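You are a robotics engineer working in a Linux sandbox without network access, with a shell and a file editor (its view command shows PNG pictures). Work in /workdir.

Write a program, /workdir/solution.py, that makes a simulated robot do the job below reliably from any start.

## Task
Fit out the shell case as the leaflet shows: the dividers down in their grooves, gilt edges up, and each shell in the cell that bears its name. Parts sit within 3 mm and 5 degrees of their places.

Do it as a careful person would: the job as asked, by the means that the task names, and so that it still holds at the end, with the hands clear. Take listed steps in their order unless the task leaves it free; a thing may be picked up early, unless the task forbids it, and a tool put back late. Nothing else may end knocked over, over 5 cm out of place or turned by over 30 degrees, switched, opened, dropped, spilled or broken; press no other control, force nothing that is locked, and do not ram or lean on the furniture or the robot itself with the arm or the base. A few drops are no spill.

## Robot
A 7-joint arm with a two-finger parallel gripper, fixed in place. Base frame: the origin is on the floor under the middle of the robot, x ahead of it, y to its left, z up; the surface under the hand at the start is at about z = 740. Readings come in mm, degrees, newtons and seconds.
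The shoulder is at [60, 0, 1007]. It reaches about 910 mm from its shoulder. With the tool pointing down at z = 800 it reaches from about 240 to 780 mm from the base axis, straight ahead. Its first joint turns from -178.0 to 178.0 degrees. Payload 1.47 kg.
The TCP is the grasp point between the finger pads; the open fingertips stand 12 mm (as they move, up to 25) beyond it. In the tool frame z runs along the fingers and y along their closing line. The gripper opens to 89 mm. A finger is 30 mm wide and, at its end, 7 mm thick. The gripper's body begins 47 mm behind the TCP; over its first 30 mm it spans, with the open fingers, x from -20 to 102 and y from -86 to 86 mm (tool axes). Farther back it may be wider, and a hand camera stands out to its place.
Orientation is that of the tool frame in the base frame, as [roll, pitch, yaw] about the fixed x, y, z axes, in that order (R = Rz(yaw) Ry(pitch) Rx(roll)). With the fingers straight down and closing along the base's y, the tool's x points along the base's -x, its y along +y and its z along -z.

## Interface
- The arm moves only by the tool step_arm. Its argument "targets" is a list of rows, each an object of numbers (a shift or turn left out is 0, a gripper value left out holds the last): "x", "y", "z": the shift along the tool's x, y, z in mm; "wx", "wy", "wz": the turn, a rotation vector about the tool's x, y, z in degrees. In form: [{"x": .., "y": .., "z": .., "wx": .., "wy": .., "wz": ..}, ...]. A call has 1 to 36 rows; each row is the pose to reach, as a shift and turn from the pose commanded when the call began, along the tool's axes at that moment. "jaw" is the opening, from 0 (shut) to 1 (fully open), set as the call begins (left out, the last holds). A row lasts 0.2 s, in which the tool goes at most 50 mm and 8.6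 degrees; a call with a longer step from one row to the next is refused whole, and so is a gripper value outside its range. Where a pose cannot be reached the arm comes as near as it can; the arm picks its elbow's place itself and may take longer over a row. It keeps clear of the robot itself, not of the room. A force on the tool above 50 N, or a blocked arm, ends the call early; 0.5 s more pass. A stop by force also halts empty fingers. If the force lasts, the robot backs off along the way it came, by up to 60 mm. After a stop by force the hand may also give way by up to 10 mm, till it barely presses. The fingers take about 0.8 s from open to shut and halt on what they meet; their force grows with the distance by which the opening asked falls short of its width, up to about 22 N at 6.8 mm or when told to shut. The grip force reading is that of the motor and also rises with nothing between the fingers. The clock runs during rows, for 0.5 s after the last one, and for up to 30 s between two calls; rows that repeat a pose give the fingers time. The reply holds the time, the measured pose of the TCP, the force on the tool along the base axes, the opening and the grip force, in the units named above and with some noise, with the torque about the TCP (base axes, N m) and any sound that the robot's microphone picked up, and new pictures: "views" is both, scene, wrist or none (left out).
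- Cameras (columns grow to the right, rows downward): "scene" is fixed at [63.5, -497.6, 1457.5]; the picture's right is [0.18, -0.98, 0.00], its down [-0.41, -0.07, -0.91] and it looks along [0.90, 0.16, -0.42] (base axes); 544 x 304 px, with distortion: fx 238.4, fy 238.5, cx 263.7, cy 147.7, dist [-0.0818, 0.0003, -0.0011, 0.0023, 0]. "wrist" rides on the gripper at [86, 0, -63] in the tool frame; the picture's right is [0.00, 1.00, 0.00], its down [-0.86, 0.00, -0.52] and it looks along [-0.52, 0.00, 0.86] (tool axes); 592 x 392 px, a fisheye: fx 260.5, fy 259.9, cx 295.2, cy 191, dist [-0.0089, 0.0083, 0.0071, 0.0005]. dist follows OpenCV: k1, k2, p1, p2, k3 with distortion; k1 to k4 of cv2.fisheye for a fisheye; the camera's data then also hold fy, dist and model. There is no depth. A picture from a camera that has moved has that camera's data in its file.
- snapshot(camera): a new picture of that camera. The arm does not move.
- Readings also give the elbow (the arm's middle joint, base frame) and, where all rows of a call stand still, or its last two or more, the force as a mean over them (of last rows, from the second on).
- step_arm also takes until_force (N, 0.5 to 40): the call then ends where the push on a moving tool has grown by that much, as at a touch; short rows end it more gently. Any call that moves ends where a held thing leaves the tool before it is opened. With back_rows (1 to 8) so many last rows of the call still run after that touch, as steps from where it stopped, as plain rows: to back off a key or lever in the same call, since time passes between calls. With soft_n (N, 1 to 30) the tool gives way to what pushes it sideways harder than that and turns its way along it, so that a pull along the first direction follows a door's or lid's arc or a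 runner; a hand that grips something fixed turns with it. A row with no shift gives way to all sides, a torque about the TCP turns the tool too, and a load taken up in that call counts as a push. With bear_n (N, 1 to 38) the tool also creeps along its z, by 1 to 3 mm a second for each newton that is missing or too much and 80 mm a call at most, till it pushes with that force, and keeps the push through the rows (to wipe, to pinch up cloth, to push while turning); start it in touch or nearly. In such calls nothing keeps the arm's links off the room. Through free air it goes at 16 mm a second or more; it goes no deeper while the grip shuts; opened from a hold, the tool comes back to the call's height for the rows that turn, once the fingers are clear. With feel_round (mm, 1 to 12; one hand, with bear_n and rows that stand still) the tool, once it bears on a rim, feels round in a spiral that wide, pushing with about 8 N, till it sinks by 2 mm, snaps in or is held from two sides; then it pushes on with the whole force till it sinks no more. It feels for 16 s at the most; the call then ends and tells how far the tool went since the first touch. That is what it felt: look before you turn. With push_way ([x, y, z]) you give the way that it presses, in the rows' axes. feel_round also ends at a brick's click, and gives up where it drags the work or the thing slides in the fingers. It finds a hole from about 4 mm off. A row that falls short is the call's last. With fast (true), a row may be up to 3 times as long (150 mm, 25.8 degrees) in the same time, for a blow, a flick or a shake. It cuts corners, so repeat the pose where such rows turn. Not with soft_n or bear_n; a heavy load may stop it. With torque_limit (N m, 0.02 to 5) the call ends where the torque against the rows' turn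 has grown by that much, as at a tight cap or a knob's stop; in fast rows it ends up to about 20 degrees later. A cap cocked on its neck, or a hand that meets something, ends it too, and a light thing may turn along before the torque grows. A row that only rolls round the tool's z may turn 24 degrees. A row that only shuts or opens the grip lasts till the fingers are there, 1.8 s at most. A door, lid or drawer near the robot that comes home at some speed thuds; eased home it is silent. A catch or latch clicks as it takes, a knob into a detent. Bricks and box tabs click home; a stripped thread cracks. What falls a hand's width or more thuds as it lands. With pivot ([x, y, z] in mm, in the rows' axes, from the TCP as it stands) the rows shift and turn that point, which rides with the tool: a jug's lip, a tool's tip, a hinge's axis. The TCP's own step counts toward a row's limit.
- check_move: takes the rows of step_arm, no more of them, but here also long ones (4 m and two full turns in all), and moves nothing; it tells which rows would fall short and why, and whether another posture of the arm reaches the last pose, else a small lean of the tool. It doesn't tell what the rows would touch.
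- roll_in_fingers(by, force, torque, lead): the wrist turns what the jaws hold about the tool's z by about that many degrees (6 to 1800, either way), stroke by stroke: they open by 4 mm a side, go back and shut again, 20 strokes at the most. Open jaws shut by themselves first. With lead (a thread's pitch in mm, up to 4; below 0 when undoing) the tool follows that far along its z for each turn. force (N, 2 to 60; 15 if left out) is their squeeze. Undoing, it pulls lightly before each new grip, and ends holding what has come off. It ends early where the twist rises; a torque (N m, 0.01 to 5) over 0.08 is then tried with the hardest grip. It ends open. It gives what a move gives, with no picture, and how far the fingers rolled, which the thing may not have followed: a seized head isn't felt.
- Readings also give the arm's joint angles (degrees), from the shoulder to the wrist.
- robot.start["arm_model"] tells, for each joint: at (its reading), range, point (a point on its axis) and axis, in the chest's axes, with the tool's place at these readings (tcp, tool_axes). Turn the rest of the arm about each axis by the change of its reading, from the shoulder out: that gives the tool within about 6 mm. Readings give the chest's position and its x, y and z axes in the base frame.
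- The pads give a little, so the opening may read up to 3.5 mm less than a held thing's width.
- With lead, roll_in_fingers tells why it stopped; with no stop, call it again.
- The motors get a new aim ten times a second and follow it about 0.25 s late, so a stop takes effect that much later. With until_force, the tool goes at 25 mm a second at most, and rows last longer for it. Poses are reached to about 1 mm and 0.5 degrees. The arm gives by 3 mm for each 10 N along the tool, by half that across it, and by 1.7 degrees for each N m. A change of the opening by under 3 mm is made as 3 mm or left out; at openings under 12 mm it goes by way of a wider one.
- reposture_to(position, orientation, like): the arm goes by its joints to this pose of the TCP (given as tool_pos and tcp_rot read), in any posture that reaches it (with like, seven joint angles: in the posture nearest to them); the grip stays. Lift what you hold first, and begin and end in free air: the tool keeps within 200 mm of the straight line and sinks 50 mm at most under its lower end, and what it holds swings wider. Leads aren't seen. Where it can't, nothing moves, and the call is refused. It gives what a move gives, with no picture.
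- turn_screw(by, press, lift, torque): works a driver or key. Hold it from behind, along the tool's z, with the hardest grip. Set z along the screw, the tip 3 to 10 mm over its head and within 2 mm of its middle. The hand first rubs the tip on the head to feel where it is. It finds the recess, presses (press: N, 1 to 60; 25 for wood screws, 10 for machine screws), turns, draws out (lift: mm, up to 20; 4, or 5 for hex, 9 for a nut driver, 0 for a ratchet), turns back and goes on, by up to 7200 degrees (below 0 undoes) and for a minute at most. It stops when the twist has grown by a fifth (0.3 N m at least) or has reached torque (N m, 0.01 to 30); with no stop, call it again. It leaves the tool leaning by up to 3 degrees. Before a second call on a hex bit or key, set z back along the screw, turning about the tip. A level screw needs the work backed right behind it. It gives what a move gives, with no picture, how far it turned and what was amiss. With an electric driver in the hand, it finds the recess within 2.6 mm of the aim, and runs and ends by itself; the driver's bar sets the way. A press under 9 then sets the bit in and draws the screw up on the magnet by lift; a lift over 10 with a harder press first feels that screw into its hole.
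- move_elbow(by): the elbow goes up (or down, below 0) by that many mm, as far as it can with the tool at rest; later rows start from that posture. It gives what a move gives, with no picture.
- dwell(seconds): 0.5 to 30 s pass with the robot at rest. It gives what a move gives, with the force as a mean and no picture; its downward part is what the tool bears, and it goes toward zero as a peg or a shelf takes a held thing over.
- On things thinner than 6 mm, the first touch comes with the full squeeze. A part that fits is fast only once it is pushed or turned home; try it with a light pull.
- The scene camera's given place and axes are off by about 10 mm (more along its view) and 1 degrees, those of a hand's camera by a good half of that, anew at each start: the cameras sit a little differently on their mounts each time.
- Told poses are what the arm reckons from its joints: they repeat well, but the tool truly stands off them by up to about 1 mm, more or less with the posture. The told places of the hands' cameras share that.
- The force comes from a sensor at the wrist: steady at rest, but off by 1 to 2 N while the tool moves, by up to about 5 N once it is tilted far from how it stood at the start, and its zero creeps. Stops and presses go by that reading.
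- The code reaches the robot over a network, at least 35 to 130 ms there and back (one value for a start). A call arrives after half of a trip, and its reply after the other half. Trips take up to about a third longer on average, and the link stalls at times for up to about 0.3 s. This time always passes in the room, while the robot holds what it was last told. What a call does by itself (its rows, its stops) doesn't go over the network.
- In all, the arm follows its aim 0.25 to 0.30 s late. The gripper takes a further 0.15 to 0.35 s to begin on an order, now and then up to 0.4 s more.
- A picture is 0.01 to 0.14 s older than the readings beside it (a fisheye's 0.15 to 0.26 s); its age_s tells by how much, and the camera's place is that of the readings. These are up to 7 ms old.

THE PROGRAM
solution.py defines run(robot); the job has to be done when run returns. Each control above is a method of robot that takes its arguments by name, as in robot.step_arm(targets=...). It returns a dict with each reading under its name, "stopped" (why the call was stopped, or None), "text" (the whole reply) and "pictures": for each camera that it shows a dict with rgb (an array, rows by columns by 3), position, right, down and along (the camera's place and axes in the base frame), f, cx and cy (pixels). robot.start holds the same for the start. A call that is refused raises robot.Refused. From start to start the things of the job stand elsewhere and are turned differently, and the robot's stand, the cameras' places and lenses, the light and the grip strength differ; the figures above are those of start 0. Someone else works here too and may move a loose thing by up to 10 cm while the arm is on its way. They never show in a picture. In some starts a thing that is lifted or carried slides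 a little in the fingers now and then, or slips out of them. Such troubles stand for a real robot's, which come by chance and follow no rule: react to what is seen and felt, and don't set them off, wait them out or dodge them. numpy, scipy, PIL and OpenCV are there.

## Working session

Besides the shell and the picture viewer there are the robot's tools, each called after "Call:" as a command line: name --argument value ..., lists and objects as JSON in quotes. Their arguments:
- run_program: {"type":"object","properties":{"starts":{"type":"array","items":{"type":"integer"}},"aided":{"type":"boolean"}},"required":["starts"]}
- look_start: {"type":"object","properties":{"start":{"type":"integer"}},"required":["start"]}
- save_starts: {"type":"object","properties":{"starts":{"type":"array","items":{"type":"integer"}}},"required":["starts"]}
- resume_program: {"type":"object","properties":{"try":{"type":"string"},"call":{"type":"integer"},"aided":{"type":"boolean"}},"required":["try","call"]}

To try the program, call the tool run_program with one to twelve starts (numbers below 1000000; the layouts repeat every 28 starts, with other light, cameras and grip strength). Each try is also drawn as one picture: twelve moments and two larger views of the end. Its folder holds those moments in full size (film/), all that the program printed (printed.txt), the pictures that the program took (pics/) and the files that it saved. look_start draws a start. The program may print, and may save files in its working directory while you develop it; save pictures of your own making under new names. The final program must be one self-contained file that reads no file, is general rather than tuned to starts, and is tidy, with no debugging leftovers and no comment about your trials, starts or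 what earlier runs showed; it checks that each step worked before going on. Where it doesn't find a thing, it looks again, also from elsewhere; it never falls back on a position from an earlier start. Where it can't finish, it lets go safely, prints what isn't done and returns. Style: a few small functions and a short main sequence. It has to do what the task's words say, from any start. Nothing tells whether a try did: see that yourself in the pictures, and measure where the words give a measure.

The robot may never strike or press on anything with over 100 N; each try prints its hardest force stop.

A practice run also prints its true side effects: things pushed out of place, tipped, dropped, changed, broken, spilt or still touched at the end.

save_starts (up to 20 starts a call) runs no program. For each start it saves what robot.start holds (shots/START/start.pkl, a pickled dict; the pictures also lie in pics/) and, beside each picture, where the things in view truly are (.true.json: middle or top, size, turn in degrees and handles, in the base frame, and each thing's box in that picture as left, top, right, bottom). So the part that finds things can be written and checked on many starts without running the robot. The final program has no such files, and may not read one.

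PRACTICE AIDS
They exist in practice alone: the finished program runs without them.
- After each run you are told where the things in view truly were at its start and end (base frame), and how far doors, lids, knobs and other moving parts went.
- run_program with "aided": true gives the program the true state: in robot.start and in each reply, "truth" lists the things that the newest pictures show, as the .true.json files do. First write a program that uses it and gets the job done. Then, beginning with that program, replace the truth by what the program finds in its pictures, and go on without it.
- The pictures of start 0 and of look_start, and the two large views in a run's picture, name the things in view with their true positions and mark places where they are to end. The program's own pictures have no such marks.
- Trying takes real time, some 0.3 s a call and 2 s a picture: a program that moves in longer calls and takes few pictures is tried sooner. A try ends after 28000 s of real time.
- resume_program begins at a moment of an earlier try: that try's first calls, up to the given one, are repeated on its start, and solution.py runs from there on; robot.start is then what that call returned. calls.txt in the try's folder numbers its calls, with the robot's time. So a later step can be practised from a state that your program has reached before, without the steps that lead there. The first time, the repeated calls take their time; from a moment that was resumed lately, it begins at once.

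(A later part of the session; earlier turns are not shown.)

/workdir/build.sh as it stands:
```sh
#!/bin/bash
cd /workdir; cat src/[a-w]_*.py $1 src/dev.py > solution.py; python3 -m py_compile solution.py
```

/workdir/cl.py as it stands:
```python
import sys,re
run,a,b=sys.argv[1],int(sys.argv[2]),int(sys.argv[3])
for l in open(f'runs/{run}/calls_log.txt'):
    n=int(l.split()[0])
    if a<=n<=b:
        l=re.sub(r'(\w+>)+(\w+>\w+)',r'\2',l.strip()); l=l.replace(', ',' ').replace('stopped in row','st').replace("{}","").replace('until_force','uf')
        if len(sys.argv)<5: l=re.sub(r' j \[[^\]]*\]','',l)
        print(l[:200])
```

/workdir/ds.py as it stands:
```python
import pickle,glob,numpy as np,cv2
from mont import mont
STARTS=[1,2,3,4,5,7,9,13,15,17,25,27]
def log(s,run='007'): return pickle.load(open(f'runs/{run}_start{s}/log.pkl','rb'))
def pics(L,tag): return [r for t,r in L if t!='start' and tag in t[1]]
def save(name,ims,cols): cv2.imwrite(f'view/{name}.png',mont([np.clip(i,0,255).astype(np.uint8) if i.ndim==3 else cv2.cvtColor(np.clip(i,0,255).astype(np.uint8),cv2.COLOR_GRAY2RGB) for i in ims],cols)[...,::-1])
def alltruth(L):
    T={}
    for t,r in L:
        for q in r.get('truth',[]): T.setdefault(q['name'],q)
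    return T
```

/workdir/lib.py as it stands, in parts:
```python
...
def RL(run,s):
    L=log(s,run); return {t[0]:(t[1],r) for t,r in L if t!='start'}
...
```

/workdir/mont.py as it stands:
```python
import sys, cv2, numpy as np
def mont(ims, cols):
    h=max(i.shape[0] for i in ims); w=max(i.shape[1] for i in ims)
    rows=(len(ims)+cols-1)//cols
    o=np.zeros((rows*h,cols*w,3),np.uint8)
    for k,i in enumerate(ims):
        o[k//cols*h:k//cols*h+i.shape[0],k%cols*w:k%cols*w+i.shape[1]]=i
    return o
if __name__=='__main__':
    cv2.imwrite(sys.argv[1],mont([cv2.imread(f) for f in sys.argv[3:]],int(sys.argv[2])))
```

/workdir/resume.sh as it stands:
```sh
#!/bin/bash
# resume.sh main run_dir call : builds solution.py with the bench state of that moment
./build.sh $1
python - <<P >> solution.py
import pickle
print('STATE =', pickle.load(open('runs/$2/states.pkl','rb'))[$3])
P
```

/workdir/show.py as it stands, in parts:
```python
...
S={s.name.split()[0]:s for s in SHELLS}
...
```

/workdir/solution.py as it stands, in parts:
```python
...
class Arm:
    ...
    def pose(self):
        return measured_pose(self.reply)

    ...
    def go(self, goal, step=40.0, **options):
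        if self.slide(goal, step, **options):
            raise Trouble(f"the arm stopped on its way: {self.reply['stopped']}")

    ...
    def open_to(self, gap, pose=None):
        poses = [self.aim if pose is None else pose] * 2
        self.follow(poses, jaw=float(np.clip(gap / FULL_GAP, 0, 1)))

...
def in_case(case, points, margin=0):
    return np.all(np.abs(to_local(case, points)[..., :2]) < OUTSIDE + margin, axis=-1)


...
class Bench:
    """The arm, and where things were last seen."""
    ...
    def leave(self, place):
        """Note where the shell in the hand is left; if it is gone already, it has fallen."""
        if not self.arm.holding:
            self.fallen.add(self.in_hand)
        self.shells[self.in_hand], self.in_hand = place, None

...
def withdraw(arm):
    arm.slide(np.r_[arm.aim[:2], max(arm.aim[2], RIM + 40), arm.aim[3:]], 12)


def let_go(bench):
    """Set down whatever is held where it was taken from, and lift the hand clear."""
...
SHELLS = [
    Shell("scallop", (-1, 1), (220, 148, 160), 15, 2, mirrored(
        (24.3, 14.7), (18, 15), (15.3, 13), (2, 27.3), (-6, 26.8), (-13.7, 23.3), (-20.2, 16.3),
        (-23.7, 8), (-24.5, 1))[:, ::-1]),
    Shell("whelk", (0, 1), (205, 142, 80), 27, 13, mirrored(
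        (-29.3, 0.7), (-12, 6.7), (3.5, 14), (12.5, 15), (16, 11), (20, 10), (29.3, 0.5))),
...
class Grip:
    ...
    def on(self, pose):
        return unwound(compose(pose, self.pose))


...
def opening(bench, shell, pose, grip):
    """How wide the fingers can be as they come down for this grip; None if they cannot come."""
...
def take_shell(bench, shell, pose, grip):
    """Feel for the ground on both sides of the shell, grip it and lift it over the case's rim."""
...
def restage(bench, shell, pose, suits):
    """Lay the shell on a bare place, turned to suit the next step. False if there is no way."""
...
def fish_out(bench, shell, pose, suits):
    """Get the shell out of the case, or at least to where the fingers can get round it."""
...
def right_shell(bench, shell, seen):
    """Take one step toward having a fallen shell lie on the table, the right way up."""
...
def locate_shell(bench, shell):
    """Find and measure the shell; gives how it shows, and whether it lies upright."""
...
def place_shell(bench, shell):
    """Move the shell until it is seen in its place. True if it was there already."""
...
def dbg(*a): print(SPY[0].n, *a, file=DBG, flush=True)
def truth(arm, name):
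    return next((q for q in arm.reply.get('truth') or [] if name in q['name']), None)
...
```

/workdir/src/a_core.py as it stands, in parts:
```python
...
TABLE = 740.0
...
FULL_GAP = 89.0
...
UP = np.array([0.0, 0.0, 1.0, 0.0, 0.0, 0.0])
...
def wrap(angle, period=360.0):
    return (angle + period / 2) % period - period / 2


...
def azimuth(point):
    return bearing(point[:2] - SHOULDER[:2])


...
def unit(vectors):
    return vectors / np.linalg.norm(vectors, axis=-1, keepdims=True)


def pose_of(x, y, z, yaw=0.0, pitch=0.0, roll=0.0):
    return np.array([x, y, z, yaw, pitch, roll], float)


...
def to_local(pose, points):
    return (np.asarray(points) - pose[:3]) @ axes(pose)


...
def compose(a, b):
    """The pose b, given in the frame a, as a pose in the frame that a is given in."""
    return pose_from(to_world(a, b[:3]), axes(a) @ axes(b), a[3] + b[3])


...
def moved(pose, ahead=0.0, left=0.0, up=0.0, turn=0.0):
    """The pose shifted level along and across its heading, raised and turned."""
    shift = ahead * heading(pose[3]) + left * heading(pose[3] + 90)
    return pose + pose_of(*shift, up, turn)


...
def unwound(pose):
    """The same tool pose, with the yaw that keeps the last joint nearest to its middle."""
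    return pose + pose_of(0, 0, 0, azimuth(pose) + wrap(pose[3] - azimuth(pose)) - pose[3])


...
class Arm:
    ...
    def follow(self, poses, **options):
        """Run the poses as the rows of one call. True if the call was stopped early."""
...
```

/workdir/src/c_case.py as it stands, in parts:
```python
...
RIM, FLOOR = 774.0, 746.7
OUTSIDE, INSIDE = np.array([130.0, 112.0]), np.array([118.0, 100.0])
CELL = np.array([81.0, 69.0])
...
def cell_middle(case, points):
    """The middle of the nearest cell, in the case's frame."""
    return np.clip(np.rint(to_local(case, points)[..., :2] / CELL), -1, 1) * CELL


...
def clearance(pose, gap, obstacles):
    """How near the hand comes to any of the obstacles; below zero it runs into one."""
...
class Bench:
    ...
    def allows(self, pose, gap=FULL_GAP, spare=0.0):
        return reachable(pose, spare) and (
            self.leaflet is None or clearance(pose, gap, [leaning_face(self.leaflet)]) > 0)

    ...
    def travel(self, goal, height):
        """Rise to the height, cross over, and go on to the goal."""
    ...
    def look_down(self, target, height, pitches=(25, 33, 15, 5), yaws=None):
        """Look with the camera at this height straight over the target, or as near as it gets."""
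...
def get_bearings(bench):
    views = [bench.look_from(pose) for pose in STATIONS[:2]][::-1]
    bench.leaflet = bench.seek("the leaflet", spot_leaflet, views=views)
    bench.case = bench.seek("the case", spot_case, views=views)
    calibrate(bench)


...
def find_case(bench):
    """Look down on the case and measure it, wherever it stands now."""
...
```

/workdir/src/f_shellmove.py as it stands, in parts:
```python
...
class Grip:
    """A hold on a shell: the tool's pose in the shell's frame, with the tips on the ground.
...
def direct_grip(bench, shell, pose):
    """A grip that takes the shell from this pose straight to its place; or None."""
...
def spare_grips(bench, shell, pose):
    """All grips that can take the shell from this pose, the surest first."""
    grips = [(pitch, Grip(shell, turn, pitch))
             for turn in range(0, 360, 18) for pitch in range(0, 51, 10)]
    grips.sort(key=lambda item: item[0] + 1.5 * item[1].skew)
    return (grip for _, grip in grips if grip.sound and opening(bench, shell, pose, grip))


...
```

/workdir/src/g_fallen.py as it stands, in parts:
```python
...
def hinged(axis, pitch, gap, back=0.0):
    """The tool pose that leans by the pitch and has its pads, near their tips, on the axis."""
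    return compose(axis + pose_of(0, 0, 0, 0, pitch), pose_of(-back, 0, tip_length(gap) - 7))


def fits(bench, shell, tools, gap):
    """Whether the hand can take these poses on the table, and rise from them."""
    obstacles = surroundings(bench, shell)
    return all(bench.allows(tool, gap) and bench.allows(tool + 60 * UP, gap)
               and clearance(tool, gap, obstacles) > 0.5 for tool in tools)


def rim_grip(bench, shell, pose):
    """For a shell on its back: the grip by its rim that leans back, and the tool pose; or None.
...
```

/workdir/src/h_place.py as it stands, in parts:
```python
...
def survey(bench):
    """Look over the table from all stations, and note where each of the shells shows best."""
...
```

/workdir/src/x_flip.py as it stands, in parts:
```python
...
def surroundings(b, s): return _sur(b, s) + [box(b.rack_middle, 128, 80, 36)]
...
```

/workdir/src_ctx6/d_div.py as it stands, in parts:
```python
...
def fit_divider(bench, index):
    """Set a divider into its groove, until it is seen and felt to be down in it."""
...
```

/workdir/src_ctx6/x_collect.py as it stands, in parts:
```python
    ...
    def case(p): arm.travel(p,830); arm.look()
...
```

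```bash
cd /workdir && cat show.py lib.py | head -80; cat > st.py <<'P'
import pickle, numpy as np, sys
def load(run, call, main='src/x_main.py'):
    import glob
    src=''.join(open(f).read() for f in sorted(glob.glob('src/[a-w]_*.py')))+open(main).read()
    G={}; exec(compile(src,'sol','exec'),G); G['dbg']=lambda *a: print(*a); G['PEEK']=lambda *a:None
    st=pickle.load(open(f'runs/{run}/states.pkl','rb'))[call]
    b=G['Bench'].__new__(G['Bench']); b.fallen=set(); b.in_hand=None
    for k,v in st.items():
        if k=='shells': b.shells={q:np.array(v[q.name]) for q in G['SHELLS'] if q.name in v}
        elif k in('fallen','in_hand','mount'): pass
        else: setattr(b,k,np.array(v) if isinstance(v,list) else v)
    G['S']={q.name.split()[0]:q for q in G['SHELLS']}
    return G,b
np.set_printoptions(precision=1, suppress=True, linewidth=200)
P
cat > t1.py <<'P'
from st import *
G,b=load('030_start7',328); globals().update(G)
sh=S['urchin']; grip,tool=rim_grip(b,sh,b.shells[sh]); print(grip.width, tool, b.case)
height = TABLE - to_local(grip.middle, sh.outline)[:, 0].min()
for turn, along in itertools.product(range(0, 360, 90), (0, 35, -35, 65, -65)):
    facing = np.r_[b.case[:2], height, b.case[3] + turn, 0, 0]
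    axis=unwound(moved(facing, -OUTSIDE[turn % 180 // 90] - sh.height + 2, along))
    tools = [hinged(axis, pitch, grip.width, 8) for pitch in (-10, 20, 55)]
    tools += [hinged(moved(axis, -50), pitch, grip.width) for pitch in (-10, 55)]
    ob=surroundings(b,sh); g=grip.width+8
    print(axis[:4], [(int(b.allows(t,g)),int(b.allows(t+60*UP,g)),round(clearance(t,g,ob),1)) for t in tools])
P
python t1.py
```

```text
from lib import *
S={s.name.split()[0]:s for s in SHELLS}
def seen(run,s,k,name):
    import re
    l=[l for l in open(f'runs/{run}_start{s}/dbg.txt') if l.startswith(f'{k}  see {name}')][0]
    p=[float(x) for x in re.search(r'\[(.*)\]',l)[1].split()]
    return VV(RL(run,s)[k][1]), pose_of(*p)
def crop(v,shell,pose,half=48,px=300,gain=1.3):
    p=pose_of(*pose[:2],pose[2]+shell.level,0); step=2*half/px
    im=np.clip(v.colours(grid(p,half,half,step))*gain,0,255).astype(np.uint8)[:px,:px].copy()
    for q in to_local(p,to_world(pose+shell.level*UP,shell.outline))[::2]: cv2.circle(im,(int((q[0]+half)/step),int((q[1]+half)/step)),1,(255,0,255),-1)
    return im[::-1].copy()
import glob
for f in sorted(glob.glob('src/[a-w]_*.py')): exec(compile(open(f).read(),f,'exec'))
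from ds import *
np.set_printoptions(precision=2,suppress=True,linewidth=200)
Z=np.zeros(6)
def tpose(r,name,z=None):
    t=[q for q in r['truth'] if name in q['name']][0]
    return pose_of(*t['centre'][:2],t['centre'][2] if z is None else z,t['yaw'])
def dbg(*a): print(*a)
def RL(run,s):
    L=log(s,run); return {t[0]:(t[1],r) for t,r in L if t!='start'}
def VV(r): return View(r,r['mount'])
def draw(v,pts,col=(255,0,0),im=None,k=2):
    if im is None: im=cv2.resize(np.clip(v.rgb,0,255).astype(np.uint8),None,fx=k,fy=k,interpolation=cv2.INTER_CUBIC)
    for p in v.project(np.array(pts)): cv2.circle(im,(int(round((p[0]+.5)*k-.5)),int(round((p[1]+.5)*k-.5))),1,col,-1)
    return im
41.609489222773085 [ 565.  -347.1  774.3 -176.   -33.     0. ] [604.7  -0.6 774.  270.    0.    0. ]
[604.8 149.4 760.9 -90. ] [(1, 1, np.float64(1.8)), (1, 1, np.float64(-7.4)), (1, 1, np.float64(-7.2)), (1, 1, np.float64(-2.6)), (1, 1, np.float64(-7.5))]
[639.8 149.3 760.9 -90. ] [(1, 1, np.float64(2.6)), (1, 1, np.float64(-4.5)), (1, 1, np.float64(-6.3)), (1, 1, np.float64(-2.6)), (0, 0, np.float64(-7.5))]
[569.8 149.4 760.9 -90. ] [(1, 1, np.float64(1.0)), (1, 1, np.float64(-7.4)), (1, 1, np.float64(-7.2)), (1, 1, np.float64(-2.6)), (1, 1, np.float64(-7.5))]
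[669.8 149.3 760.9 -90. ] [(1, 1, np.float64(3.2)), (1, 1, np.float64(-1.5)), (0, 0, np.float64(-4.9)), (1, 1, np.float64(-2.6)), (0, 0, np.float64(-7.5))]
[539.8 149.4 760.9 -90. ] [(1, 1, np.float64(0.5)), (1, 1, np.float64(-7.4)), (1, 1, np.float64(-7.3)), (1, 1, np.float64(-2.6)), (1, 1, np.float64(-7.5))]
[472.7  -0.5 760.9  -0. ] [(1, 1, np.float64(10.6)), (0, 0, np.float64(11.4)), (0, 0, np.float64(11.1)), (1, 1, np.float64(19.7)), (0, 0, np.float64(16.9))]
[472.7  34.5 760.9  -0. ] [(1, 1, np.float64(10.6)), (0, 0, np.float64(11.4)), (0, 0, np.float64(11.1)), (1, 1, np.float64(30.0)), (0, 0, np.float64(47.0))]
[472.7 -35.5 760.9  -0. ] [(1, 1, np.float64(10.6)), (0, 0, np.float64(11.4)), (0, 0, np.float64(3.6)), (1, 1, np.float64(-2.1)), (0, 0, np.float64(-5.9))]
[472.7  64.5 760.9  -0. ] [(1, 1, np.float64(10.6)), (0, 0, np.float64(11.4)), (0, 0, np.float64(11.1)), (1, 1, np.float64(29.9)), (0, 0, np.float64(56.5))]
[472.6 -65.5 760.9  -0. ] [(1, 1, np.float64(0.2)), (0, 0, np.float64(-3.1)), (0, 0, np.float64(-5.6)), (1, 1, np.float64(-5.6)), (0, 0, np.float64(-5.8))]
[ 604.6 -150.6  760.9   90. ] [(1, 1, np.float64(10.6)), (1, 1, np.float64(11.4)), (1, 1, np.float64(-6.0)), (1, 1, np.float64(-2.2)), (1, 1, np.float64(-6.1))]
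[ 569.6 -150.6  760.9   90. ] [(1, 1, np.float64(10.6)), (1, 1, np.float64(11.4)), (1, 1, np.float64(6.3)), (1, 1, np.float64(6.3)), (1, 1, np.float64(-0.0))]
[ 639.6 -150.7  760.9   90. ] [(1, 1, np.float64(10.6)), (1, 1, np.float64(11.4)), (1, 1, np.float64(-6.0)), (1, 1, np.float64(18.3)), (0, 0, np.float64(9.1))]
[ 539.6 -150.6  760.9   90. ] [(1, 1, np.float64(5.4)), (1, 1, np.float64(3.5)), (1, 1, np.float64(-1.6)), (1, 1, np.float64(-2.2)), (1, 1, np.float64(-6.5))]
[ 669.6 -150.7  760.9   90. ] [(1, 1, np.float64(10.6)), (1, 1, np.float64(11.4)), (0, 0, np.float64(-6.0)), (1, 1, np.float64(30.4)), (0, 0, np.float64(16.8))]
[ 736.7   -0.7  760.9 -180. ] [(0, 0, np.float64(10.6)), (0, 0, np.float64(11.4)), (0, 0, np.float64(11.1)), (0, 0, np.float64(31.3)), (0, 0, np.float64(35.0))]
[ 736.7  -35.7  760.9 -180. ] [(0, 0, np.float64(-1.8)), (0, 0, np.float64(-3.9)), (0, 0, np.float64(-6.4)), (0, 0, np.float64(4.7)), (0, 0, np.float64(9.9))]
[736.7  34.3 760.9 180. ] [(0, 0, np.float64(10.6)), (0, 0, np.float64(11.4)), (0, 0, np.float64(11.1)), (0, 0, np.float64(30.0)), (0, 0, np.float64(56.5))]
[ 736.6  -65.7  760.9 -180. ] [(0, 0, np.float64(-1.3)), (0, 0, np.float64(-3.6)), (0, 0, np.float64(-7.2)), (0, 0, np.float64(-7.6)), (0, 0, np.float64(-6.6))]
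[736.7  64.3 760.9 180. ] [(0, 0, np.float64(10.6)), (0, 0, np.float64(11.4)), (0, 0, np.float64(11.1)), (0, 0, np.float64(29.9)), (0, 0, np.float64(56.5))]
```

```bash
cd /workdir && cat ds.py; ls shots | head -50 | tr '\n' ' '; ls shots/0 shots/0/pics; ls *.py *.pkl
```

```text
import pickle,glob,numpy as np,cv2
from mont import mont
STARTS=[1,2,3,4,5,7,9,13,15,17,25,27]
def log(s,run='007'): return pickle.load(open(f'runs/{run}_start{s}/log.pkl','rb'))
def pics(L,tag): return [r for t,r in L if t!='start' and tag in t[1]]
def save(name,ims,cols): cv2.imwrite(f'view/{name}.png',mont([np.clip(i,0,255).astype(np.uint8) if i.ndim==3 else cv2.cvtColor(np.clip(i,0,255).astype(np.uint8),cv2.COLOR_GRAY2RGB) for i in ims],cols)[...,::-1])
def alltruth(L):
    T={}
    for t,r in L:
        for q in r.get('truth',[]): T.setdefault(q['name'],q)
    return T
0 1 10 11 12 13 14 15 16 17 18 19 2 20 200 201 202 203 204 205 206 207 208 209 21 210 211 212 213 214 215 216 217 218 219 22 23 24 25 26 27 3 4 5 6 7 8 9 shots/0:
pics
start.pkl

shots/0/pics:
000_scene.json
000_scene.png
000_scene.true.json
000_wrist.json
000_wrist.png
000_wrist.true.json
avg.pkl
ba0.py
cam0.py
caserows.pkl
cl.py
col.py
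details.pkl
draws.py
ds.py
ed.py
explib.py
geo0.py
incell.py
lib.py
mkviews.py
mont.py
mount0.pkl
mounts.pkl
nres.py
offs.py
plan_test.py
shellviews.pkl
show.py
slides.py
solution.py
st.py
summ.py
t.py
t1.py
t2.py
topviews.pkl
tr.py
truemounts.pkl
```

View /workdir/runs/030_start7/film.png

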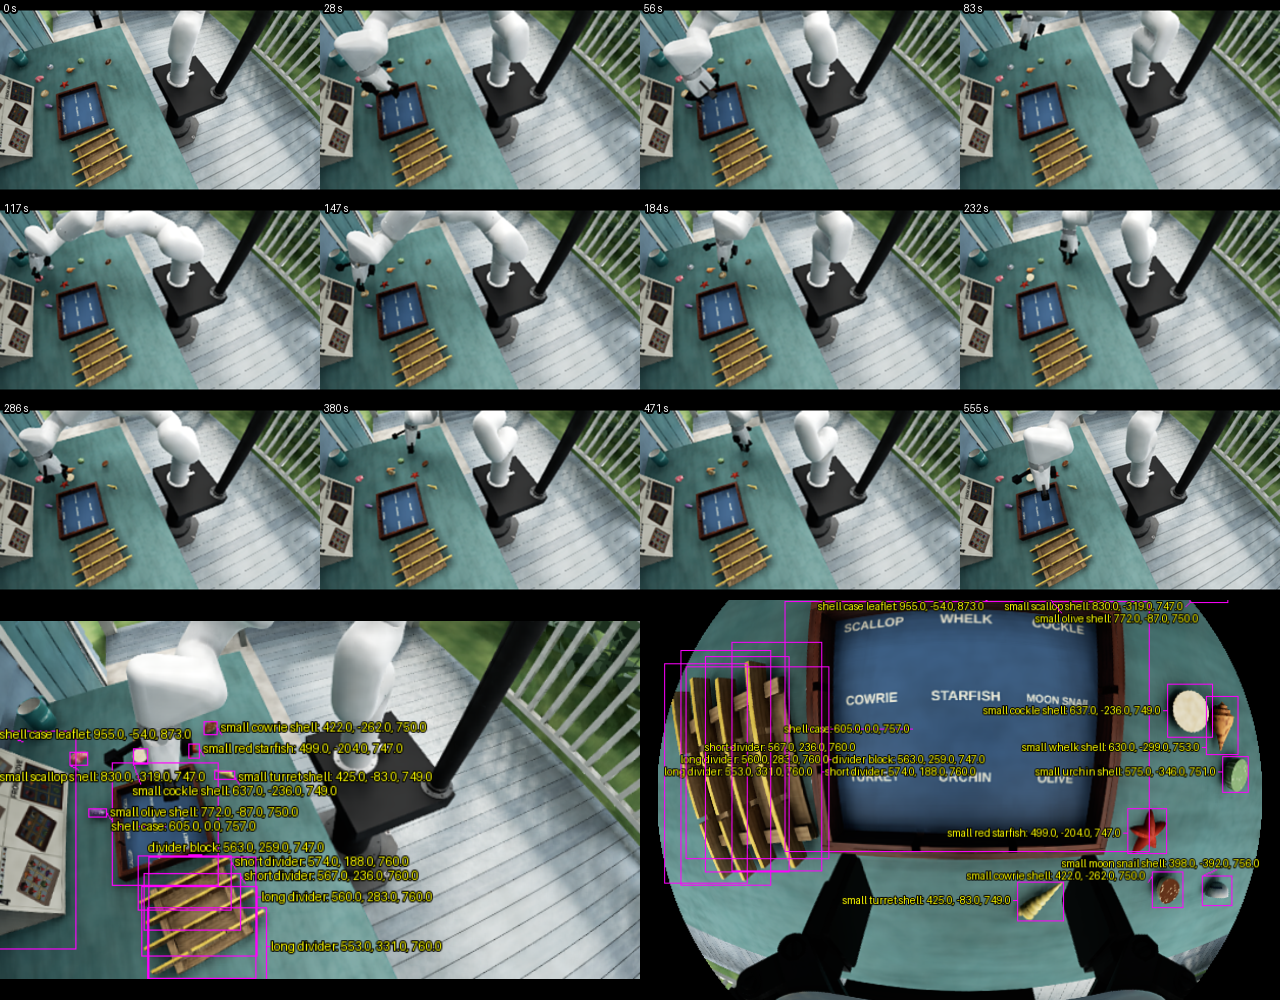

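```bash
cd /workdir && cat > layouts.py <<'P'
import json,numpy as np
def layout(s):
    T={}
    for c in ('scene','wrist'):
        d=json.load(open(f'shots/{s}/pics/000_{c}.true.json'))
        for q in (d if isinstance(d,list) else d.get('things',d)): T.setdefault(q['name'],q)
    return T
if __name__=='__main__':
    for s in range(28):
        T=layout(s); print(s,[(n,T[n].get('centre',T[n].get('middle'))[:2],T[n].get('yaw')) for n in ('shell case','divider block','shell case leaflet') if n in T])
P
python layouts.py
```

```text
0 [('shell case', [447.0, 204.0], 93.0), ('divider block', [520.0, 486.0], -1.0)]
1 [('shell case', [568.0, 157.0], 173.0)]
2 [('shell case', [625.0, 142.0], -170.0)]
3 [('shell case', [388.0, 73.0], 94.0)]
4 [('shell case', [596.0, 304.0], -92.0)]
5 [('shell case', [495.0, 272.0], -180.0), ('divider block', [436.0, 522.0], -3.0), ('shell case leaflet', [888.0, 267.0], -90.0)]
6 [('shell case', [596.0, 209.0], -89.0), ('divider block', [513.0, 474.0], 8.0)]
7 [('shell case', [605.0, 0.0], -90.0)]
8 [('shell case', [430.0, 340.0], -90.0), ('divider block', [455.0, 591.0], -4.0)]
9 [('shell case', [541.0, 297.0], -97.0)]
10 [('shell case', [555.0, 250.0], -90.0)]
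11 [('shell case', [552.0, 139.0], -89.0), ('divider block', [523.0, 413.0], -12.0)]
12 [('shell case', [516.0, 120.0], -101.0), ('divider block', [486.0, 423.0], -19.0)]
13 [('shell case', [463.0, 261.0], 180.0)]
14 [('shell case', [546.0, 155.0], -94.0), ('divider block', [508.0, 432.0], 28.0)]
15 [('shell case', [567.0, -1.0], -84.0), ('divider block', [611.0, 300.0], 18.0)]
16 [('shell case', [605.0, 150.0], -90.0)]
17 [('shell case', [560.0, 146.0], -88.0)]
18 [('shell case', [549.0, 257.0], -92.0), ('divider block', [527.0, 545.0], -12.0)]
19 [('shell case', [555.0, 200.0], -90.0)]
20 [('shell case', [575.0, 300.0], -97.0)]
21 [('shell case', [547.0, 320.0], 175.0), ('divider block', [546.0, 588.0], 13.0)]
22 [('shell case', [474.0, 49.0], -175.0)]
23 [('shell case', [608.0, 139.0], -88.0)]
24 [('shell case', [603.0, 222.0], 2.0)]
25 [('shell case', [509.0, 200.0], -89.0), ('divider block', [580.0, 466.0], -8.0)]
26 [('shell case', [557.0, 244.0], 90.0)]
27 [('shell case', [629.0, 5.0], -89.0)]
```

```bash
cd /workdir && cat > t1.py <<'P'
from st import *
from layouts import layout
G,b=load('030_start7',328); globals().update(G)
sh=S['urchin']
grip=Grip(sh,0,0)
for s in range(28):
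    T=layout(s); c=T['shell case']; b.case=pose_of(*c['centre'][:2],RIM,c['yaw'])
    b.rack_middle=pose_of(c['centre'][0],c['centre'][1]+280,0); b.shells={sh:pose_of(500,-200,740)}; b.leaflet=pose_of(max(c['centre'][0]+200,740),c['centre'][1],TABLE,0)
    height = TABLE - to_local(grip.middle, sh.outline)[:, 0].min()
    res=[]
    for turn, along in itertools.product(range(0, 360, 90), (0, 35, -35, 65, -65)):
        facing = np.r_[b.case[:2], height, b.case[3] + turn, 0, 0]
        axis=unwound(moved(facing, -OUTSIDE[turn % 180 // 90] - sh.height + 2, along))
        tools = [hinged(axis, pitch, grip.width, 8) for pitch in (-10, 20, 55)]
        tools += [hinged(moved(axis, -50), pitch, grip.width) for pitch in (-10, 55)]
        if fits(b,sh,tools,grip.width+8): res.append((round(wrap(axis[3])),along))
    print(s,b.case[:4],res)
P
python t1.py
```

```text
0 [447. 204. 774.  93.] [(93, 0), (93, 35), (93, -35), (93, 65), (93, -65)]
1 [568. 157. 774. 173.] [(83, 0), (83, 35), (83, -35), (83, 65), (83, -65)]
2 [ 625.  142.  774. -170.] [(100, 0), (100, 35), (100, 65)]
3 [388.  73. 774.  94.] [(94, 0), (94, -35), (94, -65)]
4 [596. 304. 774. -92.] [(-2, 0), (-2, 35), (-2, -35), (-2, 65), (88, 0), (88, 35), (88, -35), (88, 65), (88, -65)]
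5 [ 495.  272.  774. -180.] [(0, 35), (0, 65), (90, 0), (90, 35), (90, -35), (90, 65), (90, -65)]
6 [596. 209. 774. -89.] [(1, 65), (91, 0), (91, 35), (91, -35), (91, 65), (91, -65)]
7 [605.   0. 774. -90.] [(90, 0), (90, 35), (90, 65)]
8 [430. 340. 774. -90.] [(0, 0), (0, 35), (0, 65), (90, 0), (90, 35), (90, -35), (90, -65)]
9 [541. 297. 774. -97.] [(-7, 0), (-7, 35), (-7, -35), (-7, 65), (83, 0), (83, 35), (83, -35), (83, 65), (83, -65)]
10 [555. 250. 774. -90.] [(0, 35), (0, 65), (90, 0), (90, 35), (90, -35), (90, 65), (90, -65)]
11 [552. 139. 774. -89.] [(91, 0), (91, 35), (91, -35), (91, 65), (91, -65)]
12 [ 516.  120.  774. -101.] [(79, 0), (79, 35), (79, -35), (79, 65), (79, -65)]
13 [463. 261. 774. 180.] [(0, 65), (90, 0), (90, 35), (90, -35), (90, 65), (90, -65)]
14 [546. 155. 774. -94.] [(86, 0), (86, 35), (86, -35), (86, 65), (86, -65)]
15 [567.  -1. 774. -84.] [(96, 0), (96, 35), (96, 65)]
16 [605. 150. 774. -90.] [(90, 0), (90, 35), (90, -35), (90, 65), (90, -65)]
17 [560. 146. 774. -88.] [(92, 0), (92, 35), (92, -35), (92, 65), (92, -65)]
18 [549. 257. 774. -92.] [(-2, 35), (-2, 65), (88, 0), (88, 35), (88, -35), (88, 65), (88, -65)]
19 [555. 200. 774. -90.] [(90, 0), (90, 35), (90, -35), (90, 65), (90, -65)]
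20 [575. 300. 774. -97.] [(-7, 0), (-7, 35), (-7, -35), (-7, 65), (-7, -65), (83, 0), (83, 35), (83, -35), (83, 65), (83, -65)]
21 [547. 320. 774. 175.] [(-5, 0), (-5, 35), (-5, -35), (-5, 65), (85, 0), (85, 35), (85, -35), (85, 65), (85, -65)]
22 [ 474.   49.  774. -175.] [(95, 0), (95, 35), (95, -35), (95, 65), (95, -65)]
23 [608. 139. 774. -88.] [(92, 0), (92, 35), (92, -35), (92, 65), (92, -65)]
24 [603. 222. 774.   2.] [(2, 65), (92, 0), (92, 35), (92, -35), (92, 65), (92, -65)]
25 [509. 200. 774. -89.] [(91, 0), (91, 35), (91, -35), (91, 65), (91, -65)]
26 [557. 244. 774.  90.] [(90, 0), (90, 35), (90, -35), (90, 65), (90, -65), (0, 35), (0, 65)]
27 [629.   5. 774. -89.] [(91, 35), (91, 65)]
```

```bash
cd /workdir && for d in runs/027_*; do echo $d $(head -c 100 $d/printed.txt | tr '\n' ' ') $(tail -1 $d/calls.txt | cut -c1-40); done; tail -22 runs/027_start119/dbg.txt | head -12
```

```text
runs/027_start114 Not done: ['the turret does not go into its cell', 'the whelk is not to be seen'] 1043 1638.9 s step_arm
runs/027_start116 Not done: ['the scallop is not to be seen', 'the cowrie is not to be seen', 'the urchin does not go 1737 2788.1 s step_arm
runs/027_start118 Not done: the rack is not to be seen 168 249.1 s step_arm
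runs/027_start119 Done. 691 1066.1 s step_arm
runs/027_start120 Done. 633 980.4 s step_arm
runs/027_start121 Not done: ['the cowrie does not stay in its place'] 938 1634.2 s step_arm
runs/027_start122 Not done: ['the cowrie is not to be seen', 'the starfish is not to be seen'] 1007 1531.7 s step_arm
runs/027_start123 Done. 704 1081.3 s step_arm
runs/027_start124 Not done: ['the arm stopped on its way: stopped in row 3: the held thing left the tool; the commande 692 1070.3 s step_arm
runs/027_start126 Done. 754 1232.7 s step_arm
runs/027_start128 Not done: ['the cowrie is not to be seen'] 780 1203.2 s step_arm
runs/027_start129 Done. 733 1110.8 s step_arm
616 OFF cockle [-1.   0.3] -1.5
623 pressed -0.2
630 pressed -0.2
630 ROUND
637  see turret 0.65 0.96 [530.1  80.4 746.7 270.5]
637 OFF turret [ 1.1 -0.2] 0.0
644  see cowrie 0.33 0.96 [ 599.6   82.1  746.7 1351.6]
644 OFF cowrie [-0.5  0.5] 1.0
649  see scallop 0.45 0.92 [669.2  82.9 746.7 992.8]
649 OFF scallop [-0.7  1. ] 2.3
656  see urchin 0.59 0.91 [530.9   0.5 746.7 990.6]
656 OFF urchin [-0.3 -0. ] 0.1
```

```bash
cd /workdir && cat > src/x_flip.py <<'P'

def capsize(bench, shell):
    arm = bench.arm
    for again in range(3):
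        seen, up = locate_shell(bench, shell); pose = seen.pose
        if in_case(bench.case, pose[:3]):
            fish_out(bench, shell, pose, lambda *_: True); continue
        if not up: return
        for turn, pitch in itertools.product(range(0, 360, 18), (50, 40)):
            grip = Grip(shell, turn, pitch)
            if grip.skew or not grip.square or not opening(bench, shell, pose, grip): continue
            b = np.r_[grip.on(pose)[:2], TABLE + 52, grip.on(pose)[3], -52, 0]
            if fits(bench, shell, [b], grip.span + 10):
                take_shell(bench, shell, pose, grip); arm.go(b + 15 * UP); arm.go(b)
                bench.leave(pose); arm.open_to(arm.gap + 14); withdraw(arm); bench.fallen.add(shell)
                return
        restage(bench, shell, pose, lambda b, s, p: any(Grip(s, t, 40).square and opening(b, s, p, Grip(s, t, 40)) for t in (0, 90, 180, 270)))

def run(robot):
    global PEEKING
    bench = Bench(robot); arm = bench.arm
    PEEKING = True
    for shell in SHELLS:
        if shell.name.split()[0] not in WHICH: continue
        try:
            capsize(bench, shell)
            for step in range(4):
                seen, up = locate_shell(bench, shell)
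                t = truth(arm, shell.name); dbg('NOTE', shell.name, step, 'upright', up, 'tilt', t and t['tilt'])
                if up: break
                right_shell(bench, shell, seen)
            place_shell(bench, shell)
        except Trouble as e:
            dbg('TROUBLE', e); let_go(bench)
WHICH = ['urchin', 'moon', 'cowrie', 'cockle']
P
./resume.sh src/x_flip.py 027_start123 704; tail -c 900 solution.py
```

```text
b'))
STATE = {'case': [545.726, 140.027, 774.0, 271.926, -0.0, 0.0], 'leaflet': [799.0, 169.0, 740.0, 2.0, 0.0, 0.0], 'rack': [508.229, 342.972, 774.0, 168.398, 0.0, 0.0], 'taken_at': [723.57, 37.856, 762.483, -56.108, 0.0, 0.0], 'rack_turn': 0, 'divided': True, 'rack_middle': [522.746, 413.642, 774.0, 168.523, 0.0, 0.0], 'mount': [87.258, -0.683, 73.06, 269.98, 0.602, 149.259], 'shells': {'scallop': [607.607, 222.413, 746.7, 1350.3, 0.0, 0.0], 'whelk': [611.991, 142.373, 746.7, 272.064, 0.0, 0.0], 'cockle': [614.192, 61.347, 746.7, 991.12, 0.0, 0.0], 'cowrie': [539.247, 220.819, 746.7, 2431.864, 0.0, 0.0], 'starfish': [541.972, 142.058, 746.7, 2431.601, 0.0, 0.0], 'moon snail': [543.565, 59.514, 746.7, 992.826, 0.0, 0.0], 'turret': [470.332, 218.978, 746.7, 270.684, 0.0, 0.0], 'urchin': [474.094, 137.649, 746.7, 991.473, 0.0, 0.0], 'olive': [475.502, 56.561, 746.7, 271.399, 0.0, 0.0]}}
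```

Call:
resume_program --try "027_start123" --call 704 --aided true

```text
start 123: the program ran to its end; ended at 1618 s after 349 calls; force stops 0; side effects: none; picture: runs/031_start123/film.png
truly, at the start (base frame, mm): shell case middle [552.0, 139.0, 757.0], turned -89.0 degrees; long divider middle [538.0, 483.0, 760.0], turned -12.0 degrees; long divider middle [528.0, 436.0, 760.0], turned -12.0 degrees; short divider middle [519.0, 389.0, 760.0], turned -12.0 degrees; short divider middle [509.0, 342.0, 760.0], turned -12.0 degrees; small scallop shell middle [403.0, -186.0, 747.0], turned -81.0 degrees; small whelk shell middle [744.0, 248.0, 753.0], turned -128.0 degrees; small cockle shell middle [724.0, 37.0, 750.0], turned -146.0 degrees; small cowrie shell middle [517.0, -72.0, 750.0], turned 28.0 degrees; small red starfish middle [623.0, -137.0, 747.0], turned -140.0 degrees; small moon snail shell middle [593.0, -254.0, 750.0], turned 92.0 degrees; small turret shell middle [739.0, -38.0, 749.0], turned 13.0 degrees; small urchin shell middle [744.0, -134.0, 751.0], turned 132.0 degrees; small olive shell middle [375.0, 177.0, 750.0], turned 15.0 degrees
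truly, at the end (base frame, mm): shell case middle [547.0, 139.0, 757.0], turned -88.0 degrees; long divider middle [581.0, 141.0, 760.0], turned 92.0 degrees; long divider middle [512.0, 138.0, 760.0], turned 92.0 degrees; short divider middle [548.0, 99.0, 760.0], turned 2.0 degrees; short divider middle [545.0, 180.0, 760.0], turned 2.0 degrees; small scallop shell middle [608.0, 222.0, 753.0], turned -89.0 degrees; small whelk shell middle [613.0, 141.0, 759.0], turned -88.0 degrees; small cockle shell middle [615.0, 60.0, 756.0], turned -88.0 degrees; small cowrie shell middle [540.0, 220.0, 756.0], turned -89.0 degrees; small red starfish middle [543.0, 139.0, 753.0], turned -88.0 degrees; small moon snail shell middle [544.0, 59.0, 756.0], turned -87.0 degrees; small turret shell middle [471.0, 219.0, 755.0], turned -89.0 degrees; small urchin shell middle [474.0, 137.0, 757.0], turned -88.0 degrees; small olive shell middle [476.0, 56.0, 756.0], turned -88.0 degrees; divider block middle [523.0, 413.0, 747.0], turned -12.0 degrees
```

```bash
cd /workdir && cat runs/031_start123/dbg.txt
```

```text
4  see cockle [0.56, 0.82, 1.0] [614.2  61.4 746.7 630.7]
10   drag cockle raised -0.9 twist -12 shift 3.2
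17  see cockle [0.57, 0.85, 1.0] [614.4  61.3 746.7 271.5]
23   drag cockle raised -1.0 twist -12 shift 3.3
30  see cockle [0.59, 0.84, 1.0] [614.4  61.4 746.7 631.5]
36   drag cockle raised -1.0 twist -12 shift 3.2
43  see cockle [0.57, 0.84, 1.0] [614.6  61.4 746.7 271.2]
43 NOTE cockle 0 upright True tilt 0
48  see cockle [0.59, 0.85, 1.0] [614.4  61.4 746.7 271.2]
48 OFF cockle [-0.1  0.8] -0.7
55  see cowrie [0.32, 0.98, 0.97] [539.4 220.7 746.7 271. ]
61   drag cowrie raised -1.0 twist -42 shift 3.6
68  see cowrie [0.31, 0.98, 0.97] [539.2 220.9 746.7 271.4]
74   drag cowrie raised -0.9 twist -42 shift 3.8
81  see cowrie [0.31, 0.98, 0.97] [539.  220.9 746.7 270.7]
87   drag cowrie raised -1.0 twist -42 shift 3.8
94  see cowrie [0.3, 0.96, 0.97] [539.2 220.8 746.7 270.9]
94 NOTE cowrie 0 upright True tilt 0
101  see cowrie [0.3, 0.98, 0.97] [539.2 220.8 746.7 271.6]
101 OFF cowrie [0.  0.3] -0.3
108  see moon snail [0.57, 0.89, 0.96] [543.8  59.4 746.7 272.9]
120   took moon snail turn 72.0 pitch 0 w 39.6 open 43.7 gap 39.6 ground -1.2 [-0.8, -0.8, 2.9]
131  see moon snail [0.75, 0.96, 0.98] [532.  -83.3 740.  635.5]
140   took moon snail turn 0.0 pitch 50 w 39.6 open 46.8 gap 39.2 ground -0.1 [-0.2, -0.7, 0.5]
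142 TILT small moon snail shell [530.0, -58.0, 803.0] 94.0 102
144 TILT small moon snail shell [530.0, -69.0, 750.0] 95.0 159
150  see moon snail [0.94, 1.0, 1.1] [530.1 -69.8 740.  435.6]
150  back moon snail [0.94, 1.0, 1.01] [530.1 -71.  740.  138.6]
156  see moon snail [0.95, 0.98, 1.09] [529.9 -70.6 740.  306.6]
156  back moon snail [0.95, 0.99, 0.99] [529.8 -70.7 740.  212.9]
156 NOTE moon snail 0 upright False tilt 159
168 TILT small moon snail shell [519.0, -67.0, 813.0] 148.0 154
169 TILT small moon snail shell [529.0, -41.0, 859.0] -93.0 137
173   stand [ 0.3 -0.4  0.1 -0.   0.1 -0.1] 38.8
175   wall [-0.6 -0.  -0.1] [-1.  -1.4  0.4]
176 TILT small moon snail shell [518.0, -3.0, 756.0] -24.0 115
177   peek opened ([518.0, -3.0, 756.0], 115) 41.2
179   peek swung ([518.0, -3.0, 756.0], 115) 41.2
182 TILT small moon snail shell [520.0, -53.0, 780.0] 16.0 57
183   peek turned ([520.0, -53.0, 779.0], 57) 39.6
194  see moon snail [0.76, 1.0, 0.97] [518.8 -72.4 740.  750.2]
194 NOTE moon snail 1 upright True tilt 0
201  see moon snail [0.77, 1.0, 0.98] [519.  -72.3 740.  751.2]
208   took moon snail turn 90.0 pitch 0 w 39.6 open 49.8 gap 39.2 ground -0.2 [-1.2, -0.5, 3.0]
214   laid drop 0.0 met -0.8 [-0.2, -0.7, 0.4] 39.2
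222  see moon snail [0.55, 0.85, 0.96] [544.1  60.1 746.7 272.1]
222 OFF moon snail [-1.3 -0.6] 0.1
229  see urchin [0.55, 0.85, 0.99] [474.  137.7 746.7 271.6]
241   took urchin turn 90.0 pitch 0 w 41.6 open 45.8 gap 41.2 ground -0.9 [-0.4, -0.8, 0.5]
252  see urchin [0.65, 1.0, 0.99] [532.3 -83.3 740.  271.6]
261   took urchin turn 0.0 pitch 50 w 41.6 open 51.8 gap 41.2 ground -0.2 [0.1, -0.6, 0.0]
263 TILT small urchin shell [532.0, -59.0, 802.0] 91.0 102
265 TILT small urchin shell [517.0, -90.0, 751.0] 93.0 180
271  see urchin [0.84, 1.0, 1.12] [516.1 -90.2 740.  540.7]
271  back urchin [0.88, 1.0, 1.03] [517.2 -89.6 740.  183.9]
277  see urchin [0.88, 1.0, 1.12] [517.3 -89.8 740.  374. ]
277  back urchin [0.9, 1.0, 1.03] [517.2 -89.8 740.  174.9]
277 NOTE urchin 0 upright False tilt 180
289 TILT small urchin shell [511.0, -82.0, 813.0] 156.0 152
290 TILT small urchin shell [522.0, -44.0, 862.0] -75.0 125
291 TILT small urchin shell [516.0, -14.0, 838.0] 3.0 87
294   stand [-0.3  0.1  2.5 -0.3  0.1  0.1] 41.6
296   wall [ 1.9  0.1 -0.5] [-0.6 -0.8  0.1]
297 TILT small urchin shell [517.0, -3.0, 760.0] -1.0 95
298   peek opened ([517.0, -3.0, 760.0], 95) 44.8
300   peek swung ([516.0, -3.0, 760.0], 94) 44.8
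303 TILT small urchin shell [518.0, -52.0, 782.0] 28.0 34
304   peek turned ([517.0, -53.0, 781.0], 34) 41.6
315  see urchin [0.62, 1.0, 1.0] [516.1 -52.1 740.  392.2]
321  see urchin [0.6, 1.0, 1.0] [516.2 -52.2 740.  392.7]
321 NOTE urchin 1 upright True tilt 0
328  see urchin [0.61, 1.0, 1.0] [516.2 -52.4 740.  391.9]
335   took urchin turn 90.0 pitch 0 w 41.6 open 51.8 gap 41.2 ground -0.1 [-1.2, -0.7, 2.9]
341   laid drop 0.0 met -0.4 [-0.2, -0.6, 0.4] 41.2
349  see urchin [0.55, 0.9, 0.98] [473.1 137.3 746.7 272.1]
349 OFF urchin [-0.2 -0.1] 0.3
```

```bash
cd /workdir && python cl.py 031_start123 6 12; python cl.py 031_start123 58 63; python - <<'P'
from lib import *
L=RL('031',123)
for k in (4,17,30,43,55,68,81):
    r=L[k][1]; print(k,[(q['name'],q['centre'],q['yaw']) for q in r['truth'] if 'cockle' in q['name'] or 'cowrie' in q['name']])
P
```

```text
6 1090.5 drag_shell>travel [548.1 54.1 850.2 6.6 15.2 -0.1] e [0.3 -0.3 0.2 0.2] F [-0.3 -0.7 0.0] [0.09 -0.07 0.03] g 0.0 20.9 
7 1091.7 drag_shell>travel [614.9 61.5 850.6 7.9 0.1 0.0] e [0.7 0.1 0.6 -0.0] F [-0.1 -0.6 0.5] [0.09 -0.07 0.0] g 0.0 20.6 
8 1092.4 drag_shell>travel [615.0 61.5 831.1 7.9 0.2 0.0] e [0.8 0.1 0.8 -0.0] F [-0.2 -0.7 0.4] [0.1 -0.08 0.0] g 0.0 20.8 
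9 1097.0 fish_out>drag_shell [614.4 61.5 800.7 7.9 0.2 0.0] e [0.1 0.1 -0.3 -0.0] F [-0.4 -0.3 0.1] [0.04 -0.08 0.01] g 0.0 20.4 {'uf': 2.5}
10 1099.6 fish_out>drag_shell [614.6 61.8 789.4 7.9 0.2 0.0] e [0.4 0.4 3.1 -0.0] F [-0.2 -1.0 0.5] [0.13 -0.01 0.01] g 0.0 21.0 {'uf': 2.5} st 10: the force on the tool changed by as much
11 1103.2 fish_out>drag_shell [616.9 61.9 789.1 -3.8 0.2 -0.0] e [-0.5 0.5 -0.3 0.3] F [-2.0 -0.9 4.8] [0.09 -0.06 0.01] g 0.0 21.5 {'bear_n': 3}
12 1104.3 drag_shell>withdraw [617.4 61.6 812.6 -3.8 0.2 -0.0] e [0.0 0.2 -1.4 0.3] F [-0.1 -0.6 0.1] [0.09 -0.04 0.0] g 0.0 21.2 
58 1173.3 drag_shell>travel [539.9 220.8 850.0 22.8 -0.0 0.1] e [0.5 0.1 0.0 -0.1] F [-0.5 -0.3 0.2] [0.04 -0.1 0.0] g 0.0 23.0 
59 1174.1 drag_shell>travel [539.5 221.3 831.4 22.8 0.1 0.1] e [0.1 0.6 0.1 -0.1] F [-0.4 -0.5 0.4] [0.07 -0.08 0.0] g 0.0 23.1 
60 1178.7 fish_out>drag_shell [539.4 221.3 801.4 22.8 0.1 0.1] e [-0.0 0.5 -0.5 -0.1] F [-0.5 -0.7 0.5] [0.1 -0.1 0.0] g 0.0 22.3 {'uf': 2.5}
61 1181.2 fish_out>drag_shell [539.2 221.3 790.3 22.8 0.1 0.1] e [-0.2 0.6 3.0 -0.1] F [-0.7 -0.5 0.6] [0.05 -0.07 0.0] g 0.0 23.0 {'uf': 2.5} st 10: the force on the tool changed by as much
62 1184.7 fish_out>drag_shell [543.3 221.3 790.4 -19.1 -0.1 -0.0] e [0.2 0.4 0.1 -0.0] F [-1.0 -0.8 2.8] [0.07 -0.11 0.01] g 0.0 21.3 {'bear_n': 3}
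63 1185.7 drag_shell>withdraw [542.4 220.9 812.9 -19.0 -0.0 -0.0] e [-0.7 0.0 -1.1 0.1] F [-0.4 -0.7 0.2] [0.09 -0.09 0.01] g 0.0 22.8 
4 [('small cockle shell', [615.0, 60.0, 756.0], -88.0), ('small cowrie shell', [540.0, 220.0, 756.0], -89.0)]
17 [('small cockle shell', [615.0, 60.0, 756.0], -88.0), ('small cowrie shell', [540.0, 220.0, 756.0], -89.0)]
30 [('small cockle shell', [615.0, 60.0, 756.0], -88.0), ('small cowrie shell', [540.0, 220.0, 756.0], -89.0)]
43 [('small cockle shell', [615.0, 60.0, 756.0], -88.0), ('small cowrie shell', [540.0, 220.0, 756.0], -89.0)]
55 [('small cockle shell', [615.0, 60.0, 756.0], -88.0), ('small cowrie shell', [540.0, 220.0, 756.0], -89.0)]
68 [('small cockle shell', [615.0, 60.0, 756.0], -88.0), ('small cowrie shell', [540.0, 220.0, 756.0], -89.0)]
81 [('small cockle shell', [615.0, 60.0, 756.0], -88.0), ('small cowrie shell', [540.0, 220.0, 756.0], -89.0)]
```

```bash
cd /workdir && cat > src/x_drop.py <<'P'

def run(robot):
    bench = Bench(robot); arm = bench.arm
    get_bearings(bench)
    for index in range(4): attempt_div(bench, index)
    bench.divided = True; survey(bench); dbg('SURVEYED')
    rng = np.random.default_rng(int(abs(bench.case[0] * 100)))
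    for k in rng.permutation(9)[:7]:
        shell = SHELLS[k]
        try:
            pose = locate_shell(bench, shell)[0].pose
            grip = direct_grip(bench, shell, pose) or next(spare_grips(bench, shell, pose))
            take_shell(bench, shell, pose, grip)
            spot = compose(bench.case, pose_of(*rng.uniform(-1, 1, 2) * (INSIDE - 5), 0))
            way = unit(spot[:3] * [1, 1, 0] - pose[:3] * [1, 1, 0])
            goal = unwound(pose_of(*spot[:2], arm.aim[2], azimuth(spot) + rng.uniform(-90, 90)))
            w = np.r_[way, 0, 0, 0]
            bench.travel(goal - 25 * w, 0)
            arm.follow([goal + d * w for d in (10, 45, 70)], jaw=min(1, (arm.gap + 12) / FULL_GAP))
            bench.in_hand = None; bench.fallen.add(shell); bench.shells[shell] = spot
            arm.open_to(FULL_GAP); bench.look_down(spot, 200); t = truth(arm, shell.name)
            if t:
                p = np.array(t['centre'], float); loc = to_local(bench.case, p)
                dbg('DROP', shell.name, 'cell', cell_middle(bench.case, p) / CELL, 'off', loc[:2] - cell_middle(bench.case, p), 'z', round(p[2] - FLOOR), 'yaw', round(wrap(t['yaw'] - bench.case[3])), 'tilt', t['tilt'])
        except Trouble as e:
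            dbg('TROUBLE', e); let_go(bench)
    find_case(bench)
def attempt_div(bench, index):
    for _ in range(3):
        try: return fit_divider(bench, index)
        except Trouble as e: dbg('TROUBLE', e); let_go(bench)
P
./build.sh src/x_drop.py
```

```text
(no output)
```

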